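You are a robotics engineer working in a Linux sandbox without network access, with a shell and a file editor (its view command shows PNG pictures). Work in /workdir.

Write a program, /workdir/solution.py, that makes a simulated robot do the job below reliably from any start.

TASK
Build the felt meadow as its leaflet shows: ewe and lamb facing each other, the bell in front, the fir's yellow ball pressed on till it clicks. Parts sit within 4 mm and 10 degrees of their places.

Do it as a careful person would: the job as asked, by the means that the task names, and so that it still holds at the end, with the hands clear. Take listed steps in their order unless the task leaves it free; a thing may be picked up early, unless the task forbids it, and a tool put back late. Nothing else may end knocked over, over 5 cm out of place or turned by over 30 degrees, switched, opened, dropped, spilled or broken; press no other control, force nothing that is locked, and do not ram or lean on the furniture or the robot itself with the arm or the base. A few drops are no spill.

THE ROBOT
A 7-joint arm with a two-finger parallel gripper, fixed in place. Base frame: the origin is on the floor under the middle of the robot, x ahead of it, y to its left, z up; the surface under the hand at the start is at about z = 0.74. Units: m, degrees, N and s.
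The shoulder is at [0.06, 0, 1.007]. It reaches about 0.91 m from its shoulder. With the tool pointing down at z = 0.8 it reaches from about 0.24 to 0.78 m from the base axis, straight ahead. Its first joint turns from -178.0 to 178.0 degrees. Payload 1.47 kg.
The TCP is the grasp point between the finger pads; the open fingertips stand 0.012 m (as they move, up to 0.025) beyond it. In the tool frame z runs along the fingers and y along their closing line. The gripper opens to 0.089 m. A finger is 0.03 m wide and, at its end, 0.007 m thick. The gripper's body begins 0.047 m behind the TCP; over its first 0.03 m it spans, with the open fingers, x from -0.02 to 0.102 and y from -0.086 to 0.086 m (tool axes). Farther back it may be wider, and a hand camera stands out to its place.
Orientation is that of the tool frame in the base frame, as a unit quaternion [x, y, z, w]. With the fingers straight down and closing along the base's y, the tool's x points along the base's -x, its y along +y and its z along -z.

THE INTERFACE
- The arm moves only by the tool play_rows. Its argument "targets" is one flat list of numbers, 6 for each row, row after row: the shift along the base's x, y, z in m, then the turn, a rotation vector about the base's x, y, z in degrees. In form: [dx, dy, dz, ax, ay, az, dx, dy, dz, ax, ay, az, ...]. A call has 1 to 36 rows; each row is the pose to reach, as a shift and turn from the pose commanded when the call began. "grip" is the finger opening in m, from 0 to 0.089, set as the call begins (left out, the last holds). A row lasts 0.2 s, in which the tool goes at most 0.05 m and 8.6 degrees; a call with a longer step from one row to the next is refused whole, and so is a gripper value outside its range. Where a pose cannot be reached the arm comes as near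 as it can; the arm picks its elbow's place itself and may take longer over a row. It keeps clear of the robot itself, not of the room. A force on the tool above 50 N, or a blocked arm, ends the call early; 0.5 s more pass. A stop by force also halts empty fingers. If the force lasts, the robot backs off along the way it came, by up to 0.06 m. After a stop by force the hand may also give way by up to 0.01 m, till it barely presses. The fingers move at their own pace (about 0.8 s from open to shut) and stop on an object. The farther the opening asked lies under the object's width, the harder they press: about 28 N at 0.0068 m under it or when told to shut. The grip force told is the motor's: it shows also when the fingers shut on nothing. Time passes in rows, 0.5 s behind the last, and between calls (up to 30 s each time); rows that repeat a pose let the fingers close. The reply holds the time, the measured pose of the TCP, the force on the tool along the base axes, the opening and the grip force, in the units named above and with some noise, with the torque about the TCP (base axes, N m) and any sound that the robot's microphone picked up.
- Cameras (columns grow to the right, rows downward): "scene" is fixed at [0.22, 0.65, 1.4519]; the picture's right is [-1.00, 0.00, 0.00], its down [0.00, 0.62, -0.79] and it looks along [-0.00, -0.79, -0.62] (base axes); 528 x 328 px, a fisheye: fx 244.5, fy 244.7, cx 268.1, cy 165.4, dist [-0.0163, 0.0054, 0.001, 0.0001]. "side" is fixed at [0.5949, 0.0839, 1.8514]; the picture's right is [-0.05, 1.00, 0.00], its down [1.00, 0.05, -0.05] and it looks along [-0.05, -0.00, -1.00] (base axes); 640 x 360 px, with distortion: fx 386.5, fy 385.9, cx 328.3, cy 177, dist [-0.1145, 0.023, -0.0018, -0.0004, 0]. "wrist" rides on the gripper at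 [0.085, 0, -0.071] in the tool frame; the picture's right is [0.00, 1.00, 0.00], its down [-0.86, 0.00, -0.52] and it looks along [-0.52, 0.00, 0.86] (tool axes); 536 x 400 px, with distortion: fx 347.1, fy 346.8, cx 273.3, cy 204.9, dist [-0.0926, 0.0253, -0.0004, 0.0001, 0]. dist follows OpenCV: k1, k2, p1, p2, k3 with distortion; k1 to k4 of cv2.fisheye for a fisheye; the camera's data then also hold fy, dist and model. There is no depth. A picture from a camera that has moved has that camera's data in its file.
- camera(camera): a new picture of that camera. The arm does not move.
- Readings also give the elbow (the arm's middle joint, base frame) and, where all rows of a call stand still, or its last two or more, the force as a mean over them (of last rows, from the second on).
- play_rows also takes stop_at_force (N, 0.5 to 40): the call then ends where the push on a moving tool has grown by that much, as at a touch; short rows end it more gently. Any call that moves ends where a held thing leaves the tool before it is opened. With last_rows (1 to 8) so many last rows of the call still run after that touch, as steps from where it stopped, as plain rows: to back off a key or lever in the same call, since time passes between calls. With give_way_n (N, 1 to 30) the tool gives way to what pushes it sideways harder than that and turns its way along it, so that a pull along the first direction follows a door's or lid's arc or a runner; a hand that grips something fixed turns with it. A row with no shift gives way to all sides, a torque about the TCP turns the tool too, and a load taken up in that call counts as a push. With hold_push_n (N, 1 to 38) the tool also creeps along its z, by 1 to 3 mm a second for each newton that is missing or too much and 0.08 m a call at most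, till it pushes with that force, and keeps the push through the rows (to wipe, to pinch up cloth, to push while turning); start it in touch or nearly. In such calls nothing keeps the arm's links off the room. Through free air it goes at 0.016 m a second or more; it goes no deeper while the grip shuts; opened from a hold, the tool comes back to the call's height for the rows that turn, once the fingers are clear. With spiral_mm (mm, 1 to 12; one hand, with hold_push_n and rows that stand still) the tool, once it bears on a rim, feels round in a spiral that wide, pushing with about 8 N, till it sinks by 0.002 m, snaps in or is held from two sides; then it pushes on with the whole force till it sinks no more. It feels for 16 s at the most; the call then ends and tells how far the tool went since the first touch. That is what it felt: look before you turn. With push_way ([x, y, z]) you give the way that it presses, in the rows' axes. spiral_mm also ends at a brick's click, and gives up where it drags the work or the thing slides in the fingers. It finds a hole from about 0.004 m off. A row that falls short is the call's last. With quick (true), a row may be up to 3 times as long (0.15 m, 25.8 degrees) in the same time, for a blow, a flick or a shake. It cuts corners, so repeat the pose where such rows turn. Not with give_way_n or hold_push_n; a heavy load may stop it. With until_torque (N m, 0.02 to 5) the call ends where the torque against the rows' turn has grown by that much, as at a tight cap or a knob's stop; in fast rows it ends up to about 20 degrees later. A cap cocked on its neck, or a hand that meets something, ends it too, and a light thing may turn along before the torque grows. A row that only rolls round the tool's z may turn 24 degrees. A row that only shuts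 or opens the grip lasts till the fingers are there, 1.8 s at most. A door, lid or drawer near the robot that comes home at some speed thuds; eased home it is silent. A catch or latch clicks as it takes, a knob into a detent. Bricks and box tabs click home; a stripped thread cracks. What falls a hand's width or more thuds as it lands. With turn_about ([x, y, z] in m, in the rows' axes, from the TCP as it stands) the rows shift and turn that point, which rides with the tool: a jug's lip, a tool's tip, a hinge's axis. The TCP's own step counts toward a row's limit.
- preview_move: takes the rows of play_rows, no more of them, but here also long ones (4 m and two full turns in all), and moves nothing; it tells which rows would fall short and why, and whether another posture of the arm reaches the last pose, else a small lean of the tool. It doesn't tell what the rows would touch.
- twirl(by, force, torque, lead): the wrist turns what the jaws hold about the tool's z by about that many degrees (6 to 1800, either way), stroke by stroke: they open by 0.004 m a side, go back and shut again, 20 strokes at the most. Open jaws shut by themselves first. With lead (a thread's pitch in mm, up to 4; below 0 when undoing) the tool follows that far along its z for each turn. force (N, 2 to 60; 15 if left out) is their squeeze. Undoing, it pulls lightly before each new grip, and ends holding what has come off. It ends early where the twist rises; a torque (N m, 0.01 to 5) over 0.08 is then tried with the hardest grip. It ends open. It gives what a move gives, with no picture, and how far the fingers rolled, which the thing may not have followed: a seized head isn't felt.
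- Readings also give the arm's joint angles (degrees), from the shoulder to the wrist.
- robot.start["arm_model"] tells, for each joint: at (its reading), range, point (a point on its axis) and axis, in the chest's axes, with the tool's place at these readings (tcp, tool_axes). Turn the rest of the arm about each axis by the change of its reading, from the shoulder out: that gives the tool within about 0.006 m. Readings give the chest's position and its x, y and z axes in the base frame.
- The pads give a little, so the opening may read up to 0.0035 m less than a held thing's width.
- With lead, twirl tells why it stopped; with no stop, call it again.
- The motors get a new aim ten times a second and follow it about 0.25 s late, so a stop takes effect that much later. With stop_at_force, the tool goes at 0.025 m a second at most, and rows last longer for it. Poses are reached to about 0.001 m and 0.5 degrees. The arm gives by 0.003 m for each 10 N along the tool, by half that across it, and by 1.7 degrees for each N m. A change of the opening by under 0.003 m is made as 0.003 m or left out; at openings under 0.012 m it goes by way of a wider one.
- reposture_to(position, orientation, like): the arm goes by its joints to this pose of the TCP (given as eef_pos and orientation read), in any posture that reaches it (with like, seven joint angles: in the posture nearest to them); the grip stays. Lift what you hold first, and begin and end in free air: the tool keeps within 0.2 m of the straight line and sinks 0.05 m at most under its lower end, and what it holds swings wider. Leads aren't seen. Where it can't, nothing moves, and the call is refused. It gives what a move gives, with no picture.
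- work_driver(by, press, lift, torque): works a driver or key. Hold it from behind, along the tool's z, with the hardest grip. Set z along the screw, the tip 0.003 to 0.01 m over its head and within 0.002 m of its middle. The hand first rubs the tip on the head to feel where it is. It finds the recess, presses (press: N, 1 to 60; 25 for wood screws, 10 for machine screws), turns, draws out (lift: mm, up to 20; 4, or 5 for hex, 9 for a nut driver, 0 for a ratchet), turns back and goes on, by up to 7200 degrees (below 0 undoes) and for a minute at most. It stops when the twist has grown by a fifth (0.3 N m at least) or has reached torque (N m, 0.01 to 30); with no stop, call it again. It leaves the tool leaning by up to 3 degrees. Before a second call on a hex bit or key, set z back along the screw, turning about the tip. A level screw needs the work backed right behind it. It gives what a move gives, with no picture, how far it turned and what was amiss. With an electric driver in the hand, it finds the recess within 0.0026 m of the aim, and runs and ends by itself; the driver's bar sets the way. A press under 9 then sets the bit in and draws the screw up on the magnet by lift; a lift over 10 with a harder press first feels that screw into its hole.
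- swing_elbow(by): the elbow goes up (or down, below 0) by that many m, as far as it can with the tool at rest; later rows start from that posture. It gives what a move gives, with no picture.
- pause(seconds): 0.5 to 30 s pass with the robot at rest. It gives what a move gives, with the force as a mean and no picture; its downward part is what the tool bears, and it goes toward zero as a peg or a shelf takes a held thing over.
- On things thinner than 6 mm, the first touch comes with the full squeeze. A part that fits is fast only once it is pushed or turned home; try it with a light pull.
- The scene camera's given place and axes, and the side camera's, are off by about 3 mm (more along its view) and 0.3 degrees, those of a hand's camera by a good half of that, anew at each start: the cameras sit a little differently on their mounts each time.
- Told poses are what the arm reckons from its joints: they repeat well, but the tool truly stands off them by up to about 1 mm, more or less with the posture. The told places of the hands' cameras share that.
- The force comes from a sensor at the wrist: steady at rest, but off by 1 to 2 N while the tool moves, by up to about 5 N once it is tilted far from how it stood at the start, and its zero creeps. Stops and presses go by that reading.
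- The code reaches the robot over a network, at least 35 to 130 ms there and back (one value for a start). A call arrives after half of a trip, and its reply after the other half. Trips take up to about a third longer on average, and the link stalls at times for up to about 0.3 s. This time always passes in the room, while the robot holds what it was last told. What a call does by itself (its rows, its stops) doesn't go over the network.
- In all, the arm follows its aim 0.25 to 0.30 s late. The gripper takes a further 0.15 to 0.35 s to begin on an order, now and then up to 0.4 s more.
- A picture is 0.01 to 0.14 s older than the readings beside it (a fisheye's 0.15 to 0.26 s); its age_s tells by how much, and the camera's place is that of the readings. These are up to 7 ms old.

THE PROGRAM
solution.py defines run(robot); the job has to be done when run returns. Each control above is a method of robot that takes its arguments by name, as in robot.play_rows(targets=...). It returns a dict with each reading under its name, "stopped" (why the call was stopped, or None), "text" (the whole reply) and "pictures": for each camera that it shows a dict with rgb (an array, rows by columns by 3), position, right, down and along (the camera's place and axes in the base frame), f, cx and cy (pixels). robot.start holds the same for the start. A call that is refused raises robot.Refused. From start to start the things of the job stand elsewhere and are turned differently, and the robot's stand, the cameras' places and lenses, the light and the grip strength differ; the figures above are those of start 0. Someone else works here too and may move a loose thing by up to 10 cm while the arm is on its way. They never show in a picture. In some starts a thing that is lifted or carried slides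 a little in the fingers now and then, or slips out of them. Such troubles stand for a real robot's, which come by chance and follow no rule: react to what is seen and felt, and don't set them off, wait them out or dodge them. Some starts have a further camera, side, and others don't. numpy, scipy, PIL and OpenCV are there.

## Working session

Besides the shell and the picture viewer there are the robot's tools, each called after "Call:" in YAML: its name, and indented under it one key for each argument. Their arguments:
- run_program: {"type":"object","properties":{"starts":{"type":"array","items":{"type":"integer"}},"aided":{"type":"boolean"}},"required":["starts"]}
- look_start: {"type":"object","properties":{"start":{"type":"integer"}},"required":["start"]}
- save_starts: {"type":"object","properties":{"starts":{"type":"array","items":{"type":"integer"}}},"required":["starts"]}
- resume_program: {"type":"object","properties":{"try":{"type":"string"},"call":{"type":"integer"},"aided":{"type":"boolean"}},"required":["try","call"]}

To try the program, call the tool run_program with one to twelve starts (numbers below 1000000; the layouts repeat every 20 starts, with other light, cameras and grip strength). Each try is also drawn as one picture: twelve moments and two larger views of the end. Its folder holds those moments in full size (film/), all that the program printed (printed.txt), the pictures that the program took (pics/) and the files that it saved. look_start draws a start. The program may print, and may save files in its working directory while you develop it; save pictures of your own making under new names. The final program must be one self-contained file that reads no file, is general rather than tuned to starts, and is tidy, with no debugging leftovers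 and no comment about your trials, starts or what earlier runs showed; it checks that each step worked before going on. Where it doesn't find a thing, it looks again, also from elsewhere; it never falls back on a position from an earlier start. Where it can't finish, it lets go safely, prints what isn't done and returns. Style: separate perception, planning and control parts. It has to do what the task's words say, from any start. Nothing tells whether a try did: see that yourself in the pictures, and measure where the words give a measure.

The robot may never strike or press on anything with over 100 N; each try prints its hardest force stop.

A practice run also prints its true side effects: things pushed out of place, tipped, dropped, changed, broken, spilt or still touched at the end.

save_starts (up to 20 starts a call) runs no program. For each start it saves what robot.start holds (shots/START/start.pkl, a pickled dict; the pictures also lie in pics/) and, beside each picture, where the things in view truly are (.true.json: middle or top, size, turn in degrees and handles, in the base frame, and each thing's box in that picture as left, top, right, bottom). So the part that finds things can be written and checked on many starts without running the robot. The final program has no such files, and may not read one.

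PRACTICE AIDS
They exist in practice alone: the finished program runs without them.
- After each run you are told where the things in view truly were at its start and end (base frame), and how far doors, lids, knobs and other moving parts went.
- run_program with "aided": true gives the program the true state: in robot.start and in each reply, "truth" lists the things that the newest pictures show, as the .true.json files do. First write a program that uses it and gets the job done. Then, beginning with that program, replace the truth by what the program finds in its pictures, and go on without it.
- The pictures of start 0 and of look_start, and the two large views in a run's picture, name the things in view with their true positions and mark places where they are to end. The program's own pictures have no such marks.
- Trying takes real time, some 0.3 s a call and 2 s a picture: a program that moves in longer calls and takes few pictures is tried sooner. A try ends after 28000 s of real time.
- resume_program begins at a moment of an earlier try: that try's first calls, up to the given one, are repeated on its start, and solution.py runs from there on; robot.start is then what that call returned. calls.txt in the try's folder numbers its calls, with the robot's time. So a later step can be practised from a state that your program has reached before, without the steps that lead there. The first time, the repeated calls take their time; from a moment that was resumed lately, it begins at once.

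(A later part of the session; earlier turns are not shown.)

```bash
cd /workdir && cat src/20_vision.py
```

```text
# ---------------------------------------------------------------------------------------------
# Perception: the parts' shapes are fitted to pictures of the wrist camera.
# ---------------------------------------------------------------------------------------------

# Mean and spread of (log brightness, warmth, violet), measured from the board's own colour.
COLOURS = {
    "mat": ((-0.05, 0.00, 0.00), (0.35, 0.07, 0.035)),
    "grass": ((-0.07, 0.43, -0.65), (0.30, 0.08, 0.050)),
    "fir": ((-0.27, 0.02, -0.49), (0.26, 0.08, 0.085)),
    "wood": ((0.12, 0.66, -0.25), (0.36, 0.07, 0.022)),
    "beige": ((0.10, 0.48, -0.23), (0.30, 0.05, 0.018)),
    "brown": ((-0.38, 0.67, -0.15), (0.30, 0.09, 0.028)),
    "white": ((0.42, 0.19, -0.19), (0.26, 0.07, 0.022)),
    "dark": ((-0.65, 0.17, -0.18), (0.32, 0.07, 0.028)),
    "red": ((-0.25, 1.08, 0.33), (0.30, 0.16, 0.110)),
    "yellow": ((0.03, 1.12, -0.52), (0.30, 0.22, 0.075)),
    "cloth": ((-0.15, 1.10, -0.39), (0.42, 0.14, 0.045)),
    "shade": ((-1.35, 0.40, -0.35), (0.35, 0.40, 0.220)),
}
ODD_COLOUR = 0.15               # the likelihood of a colour that is none of these


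def tones(rgb):
    logs = np.log(cv2.GaussianBlur(rgb.astype(np.float32), (0, 0), 0.6) + 10)
    red, green, blue = logs.transpose(2, 0, 1)
    return np.dstack([logs.mean(2), red - blue, (red + blue) / 2 - green])


def board_tone(rgb):
    """The colour of the purple board in this picture, or None if little of it shows."""
    tone = tones(rgb)
    purple = (tone[..., 2] > 0.11) & (tone[..., 1] < 0.3) & (tone[..., 0] > 3.8)
    return np.median(tone[purple], axis=0) if purple.mean() > 0.04 else None


def evenly_lit(tone):
    """The tones without the patches of light and shade that show on the board and the grass."""
    small = tone[::4, ::4]
    board = (abs(small[..., 2]) < 0.06) & (abs(small[..., 1]) < 0.4)
    grass = (abs(small[..., 2] + 0.65) < 0.07) & (small[..., 1] > 0.3) & (small[..., 0] > -0.6)
    known = np.float32(board | grass)
    light = (small - grass[..., None] * np.float32(COLOURS["grass"][0])) * known[..., None] * np.float32([1, 1, 0])
    wide = cv2.GaussianBlur(light, (0, 0), 20) / (cv2.GaussianBlur(known, (0, 0), 20)[..., None] + 0.02)
    local = (cv2.GaussianBlur(light, (0, 0), 6) + 0.05 * wide) / (cv2.GaussianBlur(known, (0, 0), 6)[..., None] + 0.05)
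    return tone - cv2.resize(np.maximum(local, wide), tone.shape[1::-1])


@dataclass(eq=False)
class Thing:
    """A part at the pose where it was last seen."""
    part: Part
    pose: np.ndarray

    @property
    def middle(self):
        return carry(self.pose, self.part.middle)

    @property
    def tilt(self):
        return float(angle_between(self.pose[:3, 2], UP))


class View:
    """A picture with its camera. The mount is the measured error of the camera's place on the hand."""

    def __init__(self, picture, tool, opening, tone, mount):
        axes = Rotation.from_matrix(np.array([picture["right"], picture["down"], picture["along"]]).T)
        self.told = pose(1000 * np.array(picture["position"]), axes.as_matrix())
        self.focal = np.array([picture["f"], picture["fy"]])
        self.centre = np.array([picture["cx"], picture["cy"]])
        self.distortion = np.array(picture["dist"], float)
        self.tones = tones(picture["rgb"]) - np.float32(tone)
        self.size = np.array(self.tones.shape[1::-1])
        layers, likely = cv2.split(evenly_lit(self.tones)), {}
        for name, (means, spreads) in COLOURS.items():
            misfit = 1 + sum(((layer - mean) / spread) ** 2 for layer, mean, spread in zip(layers, means, spreads)) / 6
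            likely[name] = cv2.pow(misfit, -5) / float(np.prod(spreads))
        total = sum(likely.values()) + ODD_COLOUR
        self._chances = {name: (value / total * 255).astype(np.uint8) for name, value in likely.items()}
        self.remount(mount)
        self.clear = ~self.shadow([carry(tool, points) for points in fingers(opening)], 3)

    def remount(self, mount):
        self.pose = self.told @ mount
        self.at = self.pose[:3, 3]

    def chance(self, colours):
        """For each pixel, the chance that it has one of these colours."""
        share = sum(self._chances[name].astype(np.float32) for name in colours) / 255
        return 2 * share / (1 + share)

    def flat(self, points):
        """The points on the camera's unit image plane, and their depths."""
        local = (points - self.at) @ self.pose[:3, :3]
        depth = np.maximum(local[..., 2:], 5.0)
        return local[..., :2] / depth, depth

    def pixels(self, points):
        flat = self.flat(points)[0]
        x, y = flat[..., 0], flat[..., 1]
        k1, k2, p1, p2, k3 = self.distortion
        r2 = np.minimum(x * x + y * y, 1.5)
        bend = 1 + r2 * (k1 + r2 * (k2 + r2 * k3))
        return np.stack([x * bend + 2 * p1 * x * y + p2 * (r2 + 2 * x * x),
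                         y * bend + p1 * (r2 + 2 * y * y) + 2 * p2 * x * y], -1) * self.focal + self.centre

    def on_level(self, pixels, z):
        """Where the rays through these pixels meet a level plane."""
        lens = np.array([[self.focal[0], 0, self.centre[0]], [0, self.focal[1], self.centre[1]], [0, 0, 1]])
        flat = cv2.undistortPoints(np.reshape(pixels, (-1, 1, 2)).astype(float), lens, self.distortion)[:, 0]
        rays = np.c_[flat, np.ones(len(flat))] @ self.pose[:3, :3].T
        return self.at + rays * ((z - self.at[2]) / np.minimum(rays[:, 2], -1e-3))[:, None]

    def shadow(self, shapes, margin):
        """The pixels that these convex point sets cover."""
        mask = np.zeros(self.size[::-1], np.uint8)
        for points in shapes:
            outline = cv2.convexHull(np.clip(self.pixels(points), -5000, 5000).round().astype(np.int32))
            cv2.fillConvexPoly(mask, outline, 1)
        return cv2.dilate(mask, np.ones((2 * margin + 1,) * 2, np.uint8)) > 0

    def read(self, image, pixels):
        """An image's values at these pixels; zero outside it."""
        grid = pixels.reshape(len(pixels), -1, 2).astype(np.float32)
        values = cv2.remap(image, grid[..., 0], grid[..., 1], cv2.INTER_LINEAR)
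        return values.reshape(pixels.shape[:-1] + image.shape[2:])

    def shows(self, points, margin=3):
        """Whether the points lie in the picture and not behind the fingers."""
        pixels = self.pixels(points)
        inside = ((pixels >= margin) & (pixels < self.size - margin)).all(-1)
        column, row = np.clip(pixels, 0, self.size - 1).astype(int).T
        return inside & self.clear[row, column]


def first_hits(eye, points, pieces, place, grown=0.0):
    """For each piece, how far beyond each point the line of sight enters it."""
    back = inverse(place)
    start, local = carry(back, eye), carry(back, points)
    distance = np.linalg.norm(local - start, axis=1)
    return [piece.entry(start, unit(local - start), grown) - distance for piece in pieces]


def in_the_way(view, thing, others):
    """Those of the others that overlap a thing in this view."""
    def cone(of):
        way = of.middle - view.at
        return way, np.degrees(np.arcsin(min(1.0, of.part.radius / np.linalg.norm(way))))

    way, width = cone(thing)
    return [other for other in others if other is not thing
            and angle_between(way, cone(other)[0]) < width + cone(other)[1]]


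def unhidden(view, points, others):
    seen = view.shows(points)
    for other in others:
        solids = [piece for piece in other.part.pieces if piece.faces is None]
        for beyond in first_hits(view.at, points, solids, other.pose, 0.6):
            seen &= beyond > -2.0
    return seen


def outline(view, thing, others):
    """The edges of a thing that this view should show: (piece, points, outward normals in the picture)."""
    pieces = thing.part.pieces
    for piece in pieces:
        corners = carry(thing.pose, piece.corners)
        turned_away = piece.faces is not None and (thing.pose[:3, :3] @ piece.faces) @ unit(view.at - corners[0]) < 0.3
        if turned_away or not piece.weight:
            continue
        flat = view.flat(corners)[0] * view.focal
        ring = cv2.convexHull(flat.astype(np.float32), returnPoints=False)[:, 0]
        sides = flat[np.roll(ring, -1)] - flat[ring]
        lengths = np.linalg.norm(sides, axis=1) + 1e-9
        ends = np.cumsum(lengths)
        marks = np.arange(0.3, ends[-1], max(2.0, ends[-1] / 300))
        side = np.searchsorted(ends, marks)
        share = (1 - (ends[side] - marks) / lengths[side])[:, None]
        points = corners[ring[side]] * (1 - share) + corners[np.roll(ring, -1)[side]] * share
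        normals = sides[side][:, ::-1] * (1, -1) / lengths[side, None]
        seen = unhidden(view, points, others)
        solids = [other for other in pieces if other is not piece and other.faces is None and other.weight]
        for other, beyond in zip(solids, first_hits(view.at, points, solids, thing.pose)):
            seen &= np.isinf(beyond) if other.colours[0] == piece.colours[0] else beyond > -1.0
        if seen.any():
            yield piece, points[seen], normals[seen]


def find_edges(view, chance, points, normals, reach):
    """Along each normal, the offset in pixels of the nearest fitting edge, its strength and its colour step."""
    steps = np.arange(-reach - 3, reach + 3.1, 0.5)
    lines = view.pixels(points)[:, None] + normals[:, None] * steps[:, None]
    across = (normals[:, ::-1] * (1, -1))[:, None]
    tone = sum(view.read(view.tones, lines + k * across) for k in (-1, 0, 1)) * np.array([1.0, 2.1, 2.45]) / 3
    sums = np.cumsum(sum(view.read(chance, lines + k * across) for k in (-1, 0, 1)) / 3, axis=1)
    slope = np.linalg.norm(tone[:, 7:-5] - tone[:, 5:-7], axis=2)
    step = np.clip((sums[:, 5:-7] - sums[:, :-12] - sums[:, 11:-1] + sums[:, 6:-6]) / 5, 0, 1)
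    steps = steps[6:-6]
    merit = slope * (0.12 + step) * np.exp(-(steps / reach) ** 2)
    rows, best = np.arange(len(points)), np.clip(merit.argmax(1), 1, len(steps) - 2)
    before, peak, after = (slope[rows, best + k] for k in (-1, 0, 1))
    nudge = 0.25 * np.clip((before - after) / np.minimum(before - 2 * peak + after, -1e-6), -2, 2)
    return steps[best] + nudge, np.minimum(peak / 0.12, 1) * (0.25 + step[rows, best]), step[rows, best]


def edge_terms(view, thing, others, reach):
    """Points on a thing's outline, how their pixels move with them, their misfits and their weights."""
    terms, chances = [], {}
    for piece, points, normals in outline(view, thing, others):
        if piece.colours not in chances:
            chances[piece.colours] = view.chance(piece.colours)
        offsets, strengths, _ = find_edges(view, chances[piece.colours], points, normals, reach)
        flat, depth = view.flat(points)
        slopes = np.c_[normals, -(normals * flat).sum(1)] @ view.pose[:3, :3].T * view.focal[0] / depth
        weights = piece.weight * strengths / (1 + (offsets / max(0.8, reach / 2.5)) ** 2)
        terms.append(np.c_[points, slopes, offsets, weights])
    terms = np.vstack(terms) if terms else np.zeros((0, 8))
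    return terms[:, :3], terms[:, 3:6], terms[:, 6], terms[:, 7] * 0.6


def levers(points, slopes, pivot):
    """How the misfits change with a shift (mm) and a turn (degrees) about the pivot."""
    return np.c_[slopes, np.radians(np.cross(points - pivot, slopes))]


def nudged(start, step, pivot):
    rot = Rotation.from_rotvec(step[3:6], degrees=True).as_matrix()
    return pose(pivot + step[:3] - rot @ pivot, rot) @ start


def refine(thing, views, others, spread, reaches=(6, 4, 2.5, 2), axes=np.eye(3), pivot=None):
    """The thing moved to fit the edges in the views. The spread tells how far it may be off along and
    about the axes, which pass through a point of the part."""
    pivot = thing.part.middle if pivot is None else pivot
    to_axes = np.kron(np.eye(2), axes.T) / np.array(spread, float)[:, None]
    fitted, moved = Thing(thing.part, thing.pose), np.zeros(6)
    near = [in_the_way(view, thing, others) for view in views]
    for reach in reaches:
        centre = carry(fitted.pose, pivot)
        normal, pull = np.zeros((7, 7)), np.zeros(7)
        normal[:6, :6] = to_axes.T @ to_axes
        normal[6, 6] = 8.0      # blur makes all edges lie a little farther out or in
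        pull[:6] = -normal[:6, :6] @ moved
        for view, blockers in zip(views, near):
            points, slopes, offsets, weights = edge_terms(view, fitted, blockers, reach)
            rows = np.c_[levers(points, slopes, centre), np.ones(len(points))]
            normal += rows.T @ (rows * weights[:, None])
            pull += rows.T @ (offsets * weights)
        step = np.linalg.solve(normal, pull)[:6]
        fitted.pose, moved = nudged(fitted.pose, step, centre), moved + step
    return fitted


@dataclass
class Match:
    seen: float                 # how much of the thing the best view shows
    fill: float                 # how well the colours agree there
    edge: float                 # how much of its outline lies on a fitting edge

    @property
    def score(self):
        return self.fill * self.edge

    @property
    def good(self):
        return self.seen > 0.15 and self.fill > 0.45 and self.edge > 0.4


def match(thing, views, others):
    """How well the views agree with a thing at its pose."""
    part = thing.part
    points, normals = carry(thing.pose, part.dots), part.normals @ thing.pose[:3, :3].T
    seen, fills, edges = 0.0, np.zeros(2), np.zeros(2)
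    for view in views:
        blockers = in_the_way(view, thing, others)
        facing = part.areas * np.clip((normals * unit(view.at - points)).sum(1) - 0.2, 0, 1)
        weights = facing * unhidden(view, points, blockers)
        if not weights.any():
            continue
        solids = [piece for piece in part.pieces if piece.faces is None]
        weights = weights * (np.min(first_hits(view.at, points, solids, thing.pose), axis=0) > -1.5)
        seen = max(seen, weights.sum() / facing.sum())
        pixels, weights = view.pixels(points), weights / np.linalg.norm(view.at - thing.middle) ** 2
        for shade, colours in enumerate(part.palette):
            mine = part.shades == shade
            fills += (view.read(view.chance(colours), pixels[mine]) * weights[mine]).sum(), weights[mine].sum()
        for piece, rim, outward in outline(view, thing, blockers):
            offsets, strengths, _ = find_edges(view, view.chance(piece.colours), rim, outward, 3)
            edges += piece.weight * np.array([(np.minimum(strengths / 0.6, 1) * np.exp(-(offsets / 1.8) ** 2)).sum(), len(rim)])
    return Match(seen, fills[0] / max(fills[1], 1e-12), edges[0] / max(edges[1], 1.0))


def rectangle(views, colour, z):
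    """The pose and size of the rectangle round the largest patch of a colour, or None."""
    points = []
    for view in views:
        patch = cv2.morphologyEx(np.uint8((view.chance([colour]) > 0.7) & view.clear), cv2.MORPH_OPEN, np.ones((5, 5)))
        count, labels, stats, _ = cv2.connectedComponentsWithStats(patch)
        if count > 1 and stats[1:, 4].max() > 3000:
            rows, columns = np.nonzero(labels[::2, ::2] == 1 + stats[1:, 4].argmax())
            points.append(view.on_level(2 * np.c_[columns, rows], z)[:, :2])
    if not points:
        return None
    (x, y), size, angle = cv2.minAreaRect(np.vstack(points).astype(np.float32))
    return pose((x, y, z), turn(UP, angle + (90 if size[1] > size[0] else 0))), sorted(size, reverse=True)


def flat_thing(part, views, others, z):
    """The board or the slab, lying at this height, if the views show its whole length and width."""
    top = part.pieces[0].corners
    found = rectangle(views, part.colours[0], z + top[:, 2].max())
    if found is None or np.abs(np.array(found[1]) - np.ptp(top, axis=0)[:2]).max() > 25:
        return None
    ways = [Thing(part, found[0] @ pose((0, 0, -top[:, 2].max()), turn(UP, yaw))) for yaw in (0, 180)]
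    ways = [refine(way, views, others, (8, 8, 0.1, 0.01, 0.01, 3), (8, 5, 3, 2)) for way in ways]
    return max(ways, key=lambda way: match(way, views, others).score)


def calibrate(slab, views):
    """Fits the slab and the camera's mount together to the holes seen from several sides."""
    mount, moved = np.eye(4), np.zeros(12)
    stiffness = np.diag(1 / np.array([10, 10, 1.0, 0.1, 0.1, 3, 2, 2, 2, 0.2, 0.2, 0.2]) ** 2)
    holes = Thing(Part("holes", SLAB.pieces[-len(SLAB_HOLES):]), slab.pose)
    for reach in (6, 4, 3, 2, 2):
        normal, pull = stiffness.copy(), -stiffness @ moved
        for view in views:
            view.remount(mount)
            points, slopes, offsets, weights = edge_terms(view, holes, [], reach)
            camera = -levers(points, slopes, view.at) @ np.kron(np.eye(2), view.pose[:3, :3])
            rows = np.c_[levers(points, slopes, holes.pose[:3, 3]), camera]
            normal += rows.T @ (rows * weights[:, None])
            pull += rows.T @ (offsets * weights)
        step = np.linalg.solve(normal, pull)
        holes.pose = nudged(holes.pose, step[:6], holes.pose[:3, 3])
        mount, moved = mount @ nudged(np.eye(4), step[6:], np.zeros(3)), moved + step
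    return Thing(SLAB, holes.pose), mount


def trust(view, others):
    """How much a pixel's colour tells: nothing on the fingers and on known things, and little beside the
    board, where bench and floor have colours like the parts'."""
    shapes = [carry(other.pose, piece.corners) for other in others if other.part not in (BOARD, SLAB)
              for piece in other.part.pieces if piece.faces is None]
    board = next(other for other in others if other.part is BOARD)
    tiles = [carry(board.pose, box((x, x + 90), (y, y + 85), (9,))) for x in range(-360, 360, 90) for y in range(-170, 170, 85)]
    on_board = view.shadow([tile for tile in tiles if np.abs(view.flat(tile)[0]).max() < 3], 0)
    return np.where(on_board, 1, 0.3).astype(np.float32) * (view.clear & ~view.shadow(shapes, 1))


def blobs(view, part, others, relief):
    """Places where this view shows a patch of about the part's colour and size, with their strengths."""
    girth = np.sqrt(part.areas.sum() / 4) * view.focal[0] / max(view.at[2] - MAT_TOP, 100)
    chance = view.chance(part.colours) * trust(view, others)
    response = cv2.GaussianBlur(chance, (0, 0), girth / 3.5) - cv2.GaussianBlur(chance, (0, 0), girth / 1.2)
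    rows, columns = np.nonzero((response > 0.08) & (response == ndimage.maximum_filter(response, int(girth) | 1)))
    if not len(rows):
        return []
    pixels = np.c_[columns, rows]
    rise = min(part.middle[2], part.radius / 2)
    points = view.on_level(pixels, MAT_TOP + rise)
    points = view.at + (points - view.at) * ((view.at[2] - relief.height(points) - rise)
                                             / (view.at[2] - points[:, 2]))[:, None]
    return [(point, strength) for point, strength in zip(points, response[rows, columns]) if relief.on_table(point)]


def stances(part):
    """Orientations to try for a part that may lie any way; the upright ones come first."""
    count = 90 if part.round else 40
    index = np.arange(count)
    tips, sides = np.degrees(np.arccos(1 - 2 * index / (count - 1))), index * 137.5
    axes = np.c_[np.cos(np.radians(sides)), np.sin(np.radians(sides)), np.zeros(count)]
    tipped = Rotation.from_rotvec(axes * tips[:, None], degrees=True).as_matrix()
    return (tipped[:, None] @ turn(UP, np.arange(0, 360, 360 if part.round else 18))).reshape(-1, 3, 3)


class Search:
    """Scores many poses of a part at once by the colours on which its surface would fall."""

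    def __init__(self, part, views, others, relief):
        self.part, self.views, self.relief = part, views, relief
        self.votes = []
        for view in views:
            votes, weight = np.array([2 * view.chance(colours) - 1 for colours in part.palette]), trust(view, others)
            self.votes.append(np.pad(votes * np.where(votes > 0, weight, weight > 0), [(0, 0), (1, 1), (1, 1)]))

    def score(self, rots, middles):
        """The scores, and the middles raised or lowered so that the part rests on what is under it."""
        points = np.float32(self.part.dots - self.part.middle) @ np.float32(rots).transpose(0, 2, 1)
        middles = middles.copy()
        middles[:, 2] = (self.relief.height(points + np.float32(middles)[:, None]) - points[..., 2]).max(1)
        points += middles[:, None]
        total = 0
        for view, votes in zip(self.views, self.votes):
            facing = np.maximum(np.einsum("hd,hdk->hk", unit(view.at - middles), rots) @ self.part.normals.T, 0)
            column, row = np.moveaxis(np.clip(view.pixels(points) + 1.5, 0, view.size + 1).astype(int), -1, 0)
            total = total + (facing * votes[self.part.shades, row, column]) @ self.part.areas
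        return total, middles

    def poses(self, near, count):
        """The best few poses near a point, each turned unlike the others."""
        rng = np.random.default_rng(0)
        rots = stances(self.part)
        scores, middles = self.score(rots, np.tile(near, (len(rots), 1)))
        likeness = lambda a, b: a[:, 2] @ b[:, 2] if self.part.round else (np.trace(a.T @ b) - 1) / 2
        starts = [scores[:1 if self.part.round else 20].argmax()]
        for index in np.argsort(-scores):
            if len(starts) < 2 * count and all(likeness(rots[index], rots[other]) < 0.8 for other in starts):
                starts.append(index)
        found = []
        for index in starts:
            best = scores[index], rots[index], middles[index]
            for width in (1.0, 0.7, 0.5, 0.35, 0.25, 0.15):
                spins = rng.normal(0, 14 * width, (40, 3)) * ((0, 0, 1) if index == starts[0] else 1)
                tries = Rotation.from_rotvec(spins, degrees=True).as_matrix() @ best[1]
                merits, places = self.score(tries, best[2] + rng.normal(0, (2 + self.part.radius / 8) * width, (40, 3)))
                best = max(best, (merits.max(), tries[merits.argmax()], places[merits.argmax()]), key=lambda b: b[0])
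            found.append(best)
        found[1:] = sorted(found[1:], key=lambda b: -b[0])
        return [Thing(self.part, pose(middle - rot @ self.part.middle, rot)) for _, rot, middle in found[:count]]


def turned_over(thing):
    return Thing(thing.part, thing.pose @ pose((0, 0, thing.part.height), turn([1.0, 0, 0], 180)))


def right_way_up(thing):
    return turned_over(thing) if thing.part.reversible and thing.tilt > 90 else thing


def stood_up(thing):
    """The thing turned upright about its middle, the shortest way."""
    axis = unit(np.cross(thing.pose[:3, 2], UP) + (1e-6, 0, 0))
    return Thing(thing.part, nudged(thing.pose, np.r_[0, 0, 0, axis * thing.tilt], thing.middle))


def standing(thing, views, others, relief):
    """The fit of a thing as standing upright on what is under it."""
    thing = stood_up(thing)
    thing.pose[2, 3] = relief.height(thing.pose[:3, 3])
    return refine(thing, views, others, (5, 5, 0.3, 0.05, 0.05, 0.01 if thing.part.round else 10))


def locate(part, views, near, others, relief, count=4):
    """The pose near a point that fits the views best, and its match; upright, unless they say otherwise."""
    starts = Search(part, views, others, relief).poses(near, count)
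    fits = [right_way_up(refine(start, views, others, (5, 5, 2.5, 12, 12, 12), (6, 4, 3, 2.5, 2))) for start in starts]
    rated = [(fit, match(fit, views, others)) for fit in fits]
    best, rating = max(rated, key=lambda pair: pair[1].score * (1.04 if pair[0].tilt < 10 else 1))
    if best.tilt < (30 if part.holds[0].squeeze else 6) and abs(best.pose[2, 3] - relief.height(best.pose[:3, 3])) < 3:
        return standing(best, views[-1:], others, relief), rating
    return best, rating


def find(part, views, others, relief):
    """The best fit of a part anywhere in the views, or None."""
    spots = sorted((spot for view in views for spot in blobs(view, part, others, relief)), key=lambda spot: -spot[1])
    tried, best = [], None
    for point, _ in spots:
        if len(tried) < 6 and all(np.linalg.norm((point - other)[:2]) > 0.6 * part.radius for other in tried):
            tried.append(point)
            showing = sorted((view for view in views if view.shows(point[None])[0]),
                             key=lambda view: np.linalg.norm(view.at - point))
            found = locate(part, showing[:2], point, others, relief, 3) if showing else None
            if found and found[1].good and (best is None or found[1].score > best[1].score):
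                best = found
            if best and best[1].score > 0.7:
                break
    return best
```

```bash
cd /workdir && cat src/25_scene.py
```

```text
class Scene:
    """What is known of the bench: the board, the slab and the small parts, loose or in their seats."""

    def __init__(self):
        self.tone, self.mount = None, np.eye(4)
        self.board = self.slab = self.ground = None
        self.things, self.seated = [], {}

    def lay_out(self, board, slab=None):
        self.board, self.slab = board, slab
        self.ground = Relief(board).plus(*self.others(*self.things))

    def others(self, *but):
        return [thing for thing in [self.board, self.slab] + self.things if thing and thing not in but]

    def relief(self, without=None):
        return self.ground.plus(*(thing for thing in self.things if thing is not without))

    def loose(self, part):
        return [thing for thing in self.things if thing.part is part and thing not in self.seated.values()]

    def base(self, seat):
        return next((thing for other, thing in self.seated.items() if other.part is seat.base), self.slab)

    def forget(self, thing):
        self.things.remove(thing)
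        self.seated = {seat: other for seat, other in self.seated.items() if other is not thing}

    def on_stand(self, thing):
        return thing.tilt < 8 and any(gap(thing.pose, self.board.pose @ at) < 4 for at in STANDS.get(thing.part, []))

    def fit_on_stand(self, thing, views):
        """The fit of a part that stands in a hole or on a pin, where it can only lean or turn a little."""
        spread = (0.6, 0.6, 0.3, 1.2, 1.2, 0.01) if thing.part.round else (2, 2, 0.3, 0.5, 0.5, 15)
        fitted = refine(thing, views, self.others(thing), spread, (5, 3, 2, 2), pivot=np.zeros(3))
        return fitted, match(fitted, views, self.others(thing))

    def take_stock(self, views):
        """Notes every part that these views show on a stand or lying about."""
        self.things = list(self.seated.values())
        for part, stands in STANDS.items():
            for at in stands:
                thing, rating = self.fit_on_stand(Thing(part, self.board.pose @ at), views)
                if rating.good:
                    self.things.append(thing)
        for part in sorted({seat.part for seat in SEATS}, key=lambda part: -part.areas.sum()):
            self.spot(part, views)

    def spot(self, part, views):
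        """Looks for a missing part in the views."""
        if sum(thing.part is part for thing in self.things) < sum(seat.part is part for seat in SEATS):
            found = find(part, views, self.others(), self.ground)
            if found:
                self.things.append(found[0])

    def update(self, thing, views):
        """Fits a loose thing anew to close views; tells whether the last of them still shows it there."""
        others = self.others(thing)
        if self.on_stand(thing):
            fitted = self.fit_on_stand(thing, views)[0]
        else:
            fitted = locate(thing.part, views, thing.middle, others, self.ground)[0]
        if all(match(fitted, [view], others).good for view in views):
            thing.pose = fitted.pose
            return True
        self.forget(thing)
        self.spot(thing.part, views[-1:])
        return False

    def fit_base(self, seat, view, held):
        """The fit of what a part is about to go on, exact at the seat; None if it is not where it was."""
        base = self.base(seat)
        others = self.others(base) + [held]
        pivot, spread = seat.at[:3, 3], (1.5, 1.5, 0.4, 0.7, 0.7, 2)
        if base.part is SLAB:
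            spread = (1.0, 1.0, 0.1, 0.01, 0.01, 0.2)
        elif base.part is TRUNK:
            pivot, spread = np.zeros(3), (0.4, 0.4, 0.3, 2, 2, 0.01)
        fitted = refine(base, [view], others, spread, (8, 5, 3, 2, 2), pivot=pivot)
        return fitted if match(fitted, [view], others).edge > 0.35 else None

    def fit_held(self, held, hold, view, tool):
        """The fit of what the hand holds, which may have slid down or swung between the pads."""
        def fit(start, spread):
            fitted = refine(Thing(held.part, start), [view], [], spread, (6, 4, 3, 2), tool[:3, :3], np.array(hold.at))
            return fitted, match(fitted, [view], [])

        best = fit(held.pose, (0.8, 0.6, 1.5, 0.5, 1.2, 0.01 if held.part.round else 2))
        return best

    def fit_seated(self, seat, views):
        """The fit of a part at its seat, its match, and how far it stands off sideways, upward and in angle."""
        goal, known = self.base(seat).pose @ seat.at, self.seated.get(seat)
        others = self.others(known)
        spread = (0.8, 0.8, 2.5, 1.5, 1.5, 0.01 if seat.part.round else 3)
        fits = [refine(Thing(seat.part, raised(goal, lift)), views, others, spread, pivot=np.array(seat.mouth))
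                for lift in (0, seat.depth - seat.enough, min(seat.depth, 12))]
        thing, rating = max(((fit, match(fit, views, others)) for fit in fits),
                            key=lambda pair: pair[1].score - 0.01 * gap(pair[0].pose, goal))
        shift = thing.middle - carry(goal, seat.part.middle)
        angle = angle_between(thing.pose[:3, 2], goal[:3, 2]) if seat.part.round else np.linalg.norm(swing(goal, thing.pose))
        return thing, rating, (np.hypot(*shift[:2]), shift[2], angle)
```

```bash
cd /workdir && cat src/30_plan.py
```

```text
# ---------------------------------------------------------------------------------------------
# Planning: grasps, views and paths that the arm reaches and that keep the hand off everything.
# ---------------------------------------------------------------------------------------------

SHOULDER = np.array([60.0, 0.0, 1007.0])
FINGERS_DOWN = np.diag([-1.0, 1.0, -1.0])
LONGEST_STRETCH = 644.0
FINGER_GAPS = (8.0, 5.0, 3.5)   # room between an open finger and a part, best first
ROW_SHIFT, ROW_TURN = 45.0, 7.5


def hand_turn(yaw, lean=0.0, roll=0.0):
    """The tool's orientation: the camera looks toward yaw, and more level the greater the lean."""
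    angles = np.stack(np.broadcast_arrays(yaw, np.negative(lean), roll), -1)
    return Rotation.from_euler("ZYX", angles, degrees=True).as_matrix() @ FINGERS_DOWN


def hand_angles(tools):
    """About the angle of the last joint, and the hand's lean and roll."""
    rot = tools[..., :3, :3] @ FINGERS_DOWN
    return (wrap(heading(tools[..., :3, 3] - SHOULDER) + 180 - heading(rot[..., 0])),
            np.degrees(np.arcsin(np.clip(rot[..., 2, 0], -1, 1))),
            np.degrees(np.arctan2(rot[..., 2, 1], rot[..., 2, 2])))


def flange(tools):
    """Where the hand joins the arm, seen from the shoulder."""
    return tools[..., :3, 3] - 247 * tools[..., :3, 2] - SHOULDER


def stretch(tools):
    """How far the arm's wrist has to be from its shoulder."""
    along, end = tools[..., :3, 2], flange(tools)
    outward = unit(end - along * (end * along).sum(-1, keepdims=True))
    return np.linalg.norm(end - 76 * outward, axis=-1)


def strain(tools):
    """How awkward these poses are for the arm; infinite where it cannot take them."""
    wrist, lean, roll = hand_angles(tools)
    length = stretch(tools)
    cost = (lean / 20) ** 2 + (roll / 12) ** 2 + (wrist / 110) ** 4 + np.maximum(length - 620, 0) / 8
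    clear = np.linalg.norm(flange(tools)[..., :2], axis=-1) > 200
    able = clear & (length < LONGEST_STRETCH) & (abs(wrist) < 135) & (abs(lean) < 61) & (abs(roll) < 31)
    return np.where(able, cost, np.inf)


def within_reach(tool):
    """The pose, drawn in toward the robot as far as the arm needs."""
    inward = unit((SHOULDER - tool[:3, 3]) * (1, 1, 0))
    tools = shifted(tool, np.outer(np.arange(0, 150, 3), inward))
    return tools[(stretch(tools) < LONGEST_STRETCH).argmax()]


def skin(corners, step):
    """Points all over the surface of a convex shape."""
    points = []
    for a, b, c in corners[ConvexHull(corners).simplices]:
        count = int(np.linalg.norm([b - a, c - a, c - b], axis=1).max() / step * 1.5) + 1
        i, j = np.nonzero(np.add.outer(range(count + 1), range(count + 1)) <= count)
        points.append(a + (np.outer(i, b - a) + np.outer(j, c - a)) / count)
    points = np.vstack(points)
    return np.vstack([corners, points[np.unique((points / step).round(), axis=0, return_index=True)[1]]])


@lru_cache(maxsize=None)
def hand_points(opening):
    """Points on the fingers' ends, and points on the rest of the hand."""
    shapes = fingers(opening)
    ends = [skin(corners, 4.5) for corners in shapes[::3]]
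    rest = [skin(corners, 13) for corners in shapes[1::3] + shapes[2::3] + HAND[:-2]]
    return np.float32(np.vstack(ends)), np.float32(np.vstack(rest + [skin(corners, 26) for corners in HAND[-2:]]))


class Relief:
    """The heights of the things on the bench, on a grid in the board's frame."""
    CELL = 1.5
    CORNER = np.array([-660.0, -480.0])
    SHAPE = (860, 600)

    def __init__(self, board, ground=None):
        self.board, self.back = board, inverse(board.pose)
        self.heights = np.full(self.SHAPE, TABLE_TOP, np.float32) if ground is None else ground.copy()

    def cells(self, points):
        flat = (points @ np.float32(self.back[:2, :3].T) + np.float32(self.back[:2, 3] - self.CORNER)) / self.CELL + 0.5
        return tuple(np.moveaxis(np.clip(flat, 0, np.subtract(self.SHAPE, 1)).astype(np.int32), -1, 0))

    def grid(self):
        """The places of the rows and of the columns in the board's frame."""
        return [corner + self.CELL * index for corner, index in zip(self.CORNER, np.ogrid[:self.SHAPE[0], :self.SHAPE[1]])]

    def height(self, points):
        return self.heights[self.cells(points)]

    def on_table(self, point):
        x, y, _ = carry(self.back, point)
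        return -500 < x < 425 and -190 < y < 205

    def plus(self, *things):
        out = Relief(self.board, self.heights)
        for thing, piece in ((thing, piece) for thing in things for piece in thing.part.pieces if piece.faces is None):
            rows, columns = (np.arange(i.min(), i.max() + 1) for i in self.cells(carry(thing.pose, piece.corners)))
            cells = np.stack(np.meshgrid(rows, columns, indexing="ij"), -1).reshape(-1, 2)
            above = np.c_[cells * self.CELL + self.CORNER, np.full(len(cells), 500)]
            into = inverse(thing.pose) @ self.board.pose
            drops = piece.entry(carry(into, above), -into[:3, 2])
            index = tuple(cells.T)
            out.heights[index] = np.maximum(out.heights[index], self.board.pose[2, 3] + 500 - drops)
        return out


class Space:
    """Where the hand may be. A pose that clears the relief can be reached straight from above."""

    def __init__(self, relief):
        self.relief = relief
        heights = np.maximum(relief.heights, furniture(*relief.grid()), dtype=np.float32)
        self.tight, self.roomy, self.wide = (
            cv2.dilate(heights, cv2.getStructuringElement(cv2.MORPH_ELLIPSE, (size, size))) for size in (3, 7, 11))

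    def _above(self, tools, points, *maps):
        points = np.float32(points) @ np.float32(np.swapaxes(tools[:, :3, :3], 1, 2)) + np.float32(tools[:, None, :3, 3])
        cells = self.relief.cells(points)
        return [(points[..., 2] - heights[cells]).min(1) for heights in maps]

    def room(self, tools, opening):
        """How much lower the hand could go at each pose, and whether its fingers come close to something."""
        ends, rest = hand_points(round(opening))
        tight, roomy = self._above(tools, ends, self.tight, self.roomy)
        return np.minimum(tight - 0.7, self._above(tools, rest, self.wide)[0] - 3), roomy < np.minimum(tight - 2, 0)

    def headroom(self, tools, opening, load=np.zeros((0, 3))):
        """How far the hand and its load are above everything near them, and how far above the board."""
        ends, rest = hand_points(round(opening))
        points = np.vstack([ends[::3], rest, load])
        return self._above(tools, points, self.wide, np.broadcast_to(MAT_TOP, self.wide.shape))

    def hides(self, tools, targets):
        """Whether something stands between the camera and each target."""
        eyes = tools[:, :3, :3] @ CAMERA_AT + tools[:, :3, 3]
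        points = targets + (eyes - targets) * np.linspace(0.15, 0.9, 30)[:, None, None]
        return (points[..., 2] < self.relief.height(points)).any(0)


def view_pose(target, yaw, dip, distance):
    rot = hand_turn(yaw, CAMERA_DIP - dip)
    along = rot @ [-np.cos(np.radians(CAMERA_DIP)), 0, np.sin(np.radians(CAMERA_DIP))]
    return pose(target - along * np.asarray(distance)[..., None] - rot @ CAMERA_AT, rot)


def plan_view(space, target, yaws, dip, distance):
    """The tool's pose for a look at a target, as near as may be to one of these yaws."""
    yaw, dips, scale = np.array(list(product(yaws[0] + np.arange(0, 360, 12), dip + np.arange(-8, 41, 8), (1, 1.2, 1.5, 2)))).T
    tools = view_pose(target, yaw, dips, distance * scale)
    aside = abs(wrap(np.subtract.outer(yaw, yaws))).min(1)
    costs = 0.2 * strain(raised(tools, 15)) + (aside / 30) ** 2 + ((dips - dip) / 14) ** 2 + 4 * (scale - 1)
    costs += 6 * space.hides(tools, target)
    for chosen in np.array_split(np.argsort(costs), 12):
        near, low = space.headroom(tools[chosen], WIDEST)
        free = chosen[(near > 20) & (low > 75) & np.isfinite(costs[chosen])]
        if len(free):
            return tools[free[0]]
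    raise Trouble("there is no place to look from")


def state_of(tool):
    """A pose as (x, y, z, wrist, lean, roll); paths run straight in these."""
    return np.r_[tool[:3, 3], hand_angles(tool)]


def tools_at(states):
    yaws = heading(states[:, :3] - SHOULDER) + 180 - states[:, 3]
    return pose(states[:, :3], hand_turn(yaws, states[:, 4], states[:, 5]))


def paced(states, step):
    """Tool poses, a row apart, along a line of states that lie close together."""
    turns = np.linalg.norm(swing(tools_at(states[:-1]), tools_at(states[1:])), axis=1)
    shifts = np.linalg.norm(np.diff(states[:, :3], axis=0), axis=1)
    effort = np.cumsum(np.r_[0, np.maximum(shifts / step, turns / ROW_TURN)])
    marks = np.linspace(0, effort[-1], int(effort[-1]) + 2)[1:]
    return list(tools_at(np.column_stack([np.interp(marks, effort, column) for column in states.T])))


def straight(start, goal, step):
    return paced(np.linspace(start, goal, 30), step)


def arch(heights):
    """The lowest line over these heights that never sags."""
    index = np.arange(len(heights))
    top = np.sort(ConvexHull(np.c_[np.r_[index, 0, index[-1]], np.r_[heights, 0, 0]]).vertices)[:-2]
    return np.interp(index, top, heights[top])


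def flight(space, start, goal, opening, load):
    """Rows that rise, cross over everything and come down; None if the arm cannot go that way."""
    length = np.linalg.norm((goal - start)[:2])
    share = np.linspace(0, 1, int(max(length / 8, abs(goal - start)[3:].max() / 3)) + 3)
    states = start + np.outer(share, goal - start)
    tools = tools_at(states)
    near, low = space.headroom(tools, opening, load)
    underway = np.minimum(share, 1 - share) * length > 60
    lift = arch(states[:, 2] + np.max([0 * near, 15 - near, np.where(underway, 80 - low, 0)], axis=0)) - states[:, 2]
    if stretch(raised(tools, lift)).max() > LONGEST_STRETCH + 5:
        return None
    states[:, 2] += lift
    rows = paced(states, ROW_SHIFT)
    if lift[0] > 2:
        rise = straight(start, states[0], 30)
        rows = rise + rise[-1:] + rows
    if lift[-1] > 2:
        rows += rows[-1:] + straight(states[-1], goal, 25)
    return rows


def plan_route(space, start, goal, opening, load):
    """Rows to the goal: straight over, or else by way of the open middle of the board, turning there."""
    end = state_of(goal)
    ways = [[start, end]]
    for x in (0, 200):
        hub = carry(space.relief.board.pose, (x, -110, 190))
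        ways.append([start, np.r_[hub, start[3:]], np.r_[hub, end[3:]], end])
    for way in ways:
        legs = [flight(space, a, b, opening, load) for a, b in zip(way, way[1:])]
        if None not in legs:
            return sum(legs, [])[:-1] + [goal]
    raise Trouble("there is no free way")


@dataclass(eq=False)
class Grasp:
    hold: Hold
    tool: np.ndarray
    opening: float
    held: np.ndarray            # the part's pose in the tool frame


@dataclass(eq=False)
class Placing:
    goal: np.ndarray            # the part's pose
    opening: float
    short: float                # how far above its goal the part has to be let go


@dataclass(eq=False)
class Target:
    """The poses in which a part may end, how far above them it first touches, and from where it may drop."""
    goals: np.ndarray
    depth: float
    slack: float


def twins(part):
    """The turns of a part that leave it as it was."""
    spins = pose(rot=turn(UP, np.arange(0, 360, 15 if part.round else 360)))
    flipped = pose((0, 0, part.height), turn([1.0, 0, 0], 180)) @ spins
    return np.vstack([spins, flipped]) if part.reversible else spins


def grips(part):
    """Each way to hold a part: its hold, the tool's pose in the part's frame, and its cost."""
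    for rank, hold in enumerate(part.holds):
        for way, lean in product(hold.ways or (90,), np.arange(-180, 180, 7.5)):
            rot = hand_turn(way - 90, lean)
            for slide, (shallow, bite) in product((0, 4, -4, 8, -8, 11.5, -11.5), enumerate(hold.bites)):
                at = hold.at + rot @ (slide, 0, bite - fingertip(hold.width))
                yield hold, pose(at, rot), 5 * rank + shallow + (slide / 8) ** 2 + 0.02 * abs(abs(way) - 90) * (rank == 0)


def clearances(shut_space, open_space, tools, width, slack=0.0, depth=1.0):
    """For each pose: the cost of the best opening, that opening, and how far short the hand has to stop."""
    shut, cramped = shut_space.room(tools, width)
    options = []
    for rank, spare in enumerate(FINGER_GAPS):
        opening = min(width + 2 * spare, WIDEST)
        room, close = open_space.room(tools, opening)
        short = np.maximum(-np.minimum(room, shut), 0)
        cost = 0.7 * rank + 1.5 * (close | cramped) + 4 * short / depth
        options.append([np.where(short <= slack, cost, np.inf), np.full(len(tools), opening), short])
    options = np.array(options)
    return options[options[:, 0].argmin(0), :, np.arange(len(tools))].T


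def reach_costs(tools, rise):
    return np.maximum(strain(tools), strain(raised(tools, rise)))


def place_costs(space, tools, width, target, goals):
    costs, openings, shorts = clearances(space, space, tools, width, target.slack, target.depth)
    return costs + 2 * space.hides(raised(tools, target.depth + 40), goals[:, :3, 3] + UP * (target.depth + 3)), openings, shorts


def plan_grasp(space, thing, target, wrist, variety=0):
    """The best grasp of a thing that also lets the hand put it on the target, or None.
    After a failure, variety makes other grasps come first."""
    holds, local, own = zip(*grips(thing.part))
    local = np.array(local)[:, None]
    starts, beside = thing.pose @ twins(thing.part), Space(space.relief.plus(thing))
    rng = np.random.default_rng(variety)
    picks, places = starts @ local, target.goals @ local
    pick_strain = reach_costs(picks, 25) + abs(hand_angles(picks)[0] - wrist) / 150 + rng.random(len(starts)) * variety
    place_strain = reach_costs(places, target.depth + 15)
    own = own + rng.random(len(own)) * variety
    bounds = own + pick_strain.min(1) + place_strain.min(1)
    best, least = None, np.inf
    for k in np.argsort(bounds):
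        if bounds[k] >= least:
            break
        a, b = (np.flatnonzero(costs[k] - costs[k].min() < least - bounds[k]) for costs in (pick_strain, place_strain))
        taking, openings, _ = clearances(space, beside, picks[k, a], holds[k].width)
        if taking.min() + bounds[k] >= least:
            continue
        putting = place_costs(space, places[k, b], holds[k].width, target, target.goals[b])[0]
        turning = abs(np.subtract.outer(hand_angles(picks[k, a])[0], hand_angles(places[k, b])[0])) / 200
        totals = own[k] + np.add.outer(taking + pick_strain[k, a], putting + place_strain[k, b]) + turning
        if totals.min() < least:
            least, i = totals.min(), totals.min(1).argmin()
            best = Grasp(holds[k], picks[k, a[i]], openings[i], inverse(local[k, 0]))
    return best


def plan_placing(space, held, width, target, wrist, stickiness=200):
    """The best way to put what the hand holds on the target, or None."""
    tools = target.goals @ inverse(held)
    costs, openings, shorts = place_costs(space, tools, width, target, target.goals)
    costs = costs + reach_costs(tools, target.depth + 15) + abs(hand_angles(tools)[0] - wrist) / stickiness
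    best = costs.argmin()
    return Placing(target.goals[best], openings[best], shorts[best]) if np.isfinite(costs[best]) else None


def seat_target(seat, base):
    return Target(base.pose @ seat.at @ twins(seat.part), seat.depth, seat.depth - seat.enough)


def parking_targets(relief, thing):
    """Ways to set a thing down on the freest spot of the board: upright first, then ever more tilted."""
    x, y = relief.grid()
    free = cv2.distanceTransform(np.uint8(abs(relief.heights - MAT_TOP) < 1), cv2.DIST_L2, 5) * relief.CELL
    spots = carry(relief.board.pose, np.stack(np.broadcast_arrays(x, y, MAT_TOP - TABLE_TOP), -1)[::4, ::4])
    merit = (np.minimum(free[::4, ::4], thing.part.radius + 35) - np.linalg.norm(spots - thing.middle, axis=-1) / 60
             - np.maximum(np.linalg.norm((spots - SHOULDER)[..., :2], axis=-1) - 600, 0) / 4)
    spot = spots.reshape(-1, 3)[merit.argmax()]
    for tilt in (0, 15, 30, 60, 85):
        if tilt == 0 or tilt < thing.tilt - 20:
            tips = turn([[1.0, 0, 0], [-1, 0, 0], [0, 1, 0], [0, -1, 0]][:4 if tilt else 1], tilt)
            rots = (turn(UP, np.arange(0, 360, 15))[:, None] @ tips).reshape(-1, 3, 3)
            at = spot - rots @ thing.part.middle
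            at[:, 2] = MAT_TOP - (rots[:, 2] @ thing.part.corners.T).min(1)
            yield Target(pose(at, rots), 6.0, 6.0)


def sighting(tool, load, point):
    """The tool's pose drawn aside till the camera sees a point past the fingers and their load."""
    def bearing(points):
        return np.degrees(np.arctan2(CAMERA_AT[0] - points[..., 0], points[..., 2] - CAMERA_AT[2]))

    edge = bearing(np.vstack([load, box((PAD,), (0,), (-10, 25))])).min()
    for back in range(0, 80, 5):
        aside = shifted(tool, -back * unit(tool[:3, 0] * (1, 1, 0)))
        if bearing(carry(inverse(aside), point)) < edge - 5:
            break
    return aside
```

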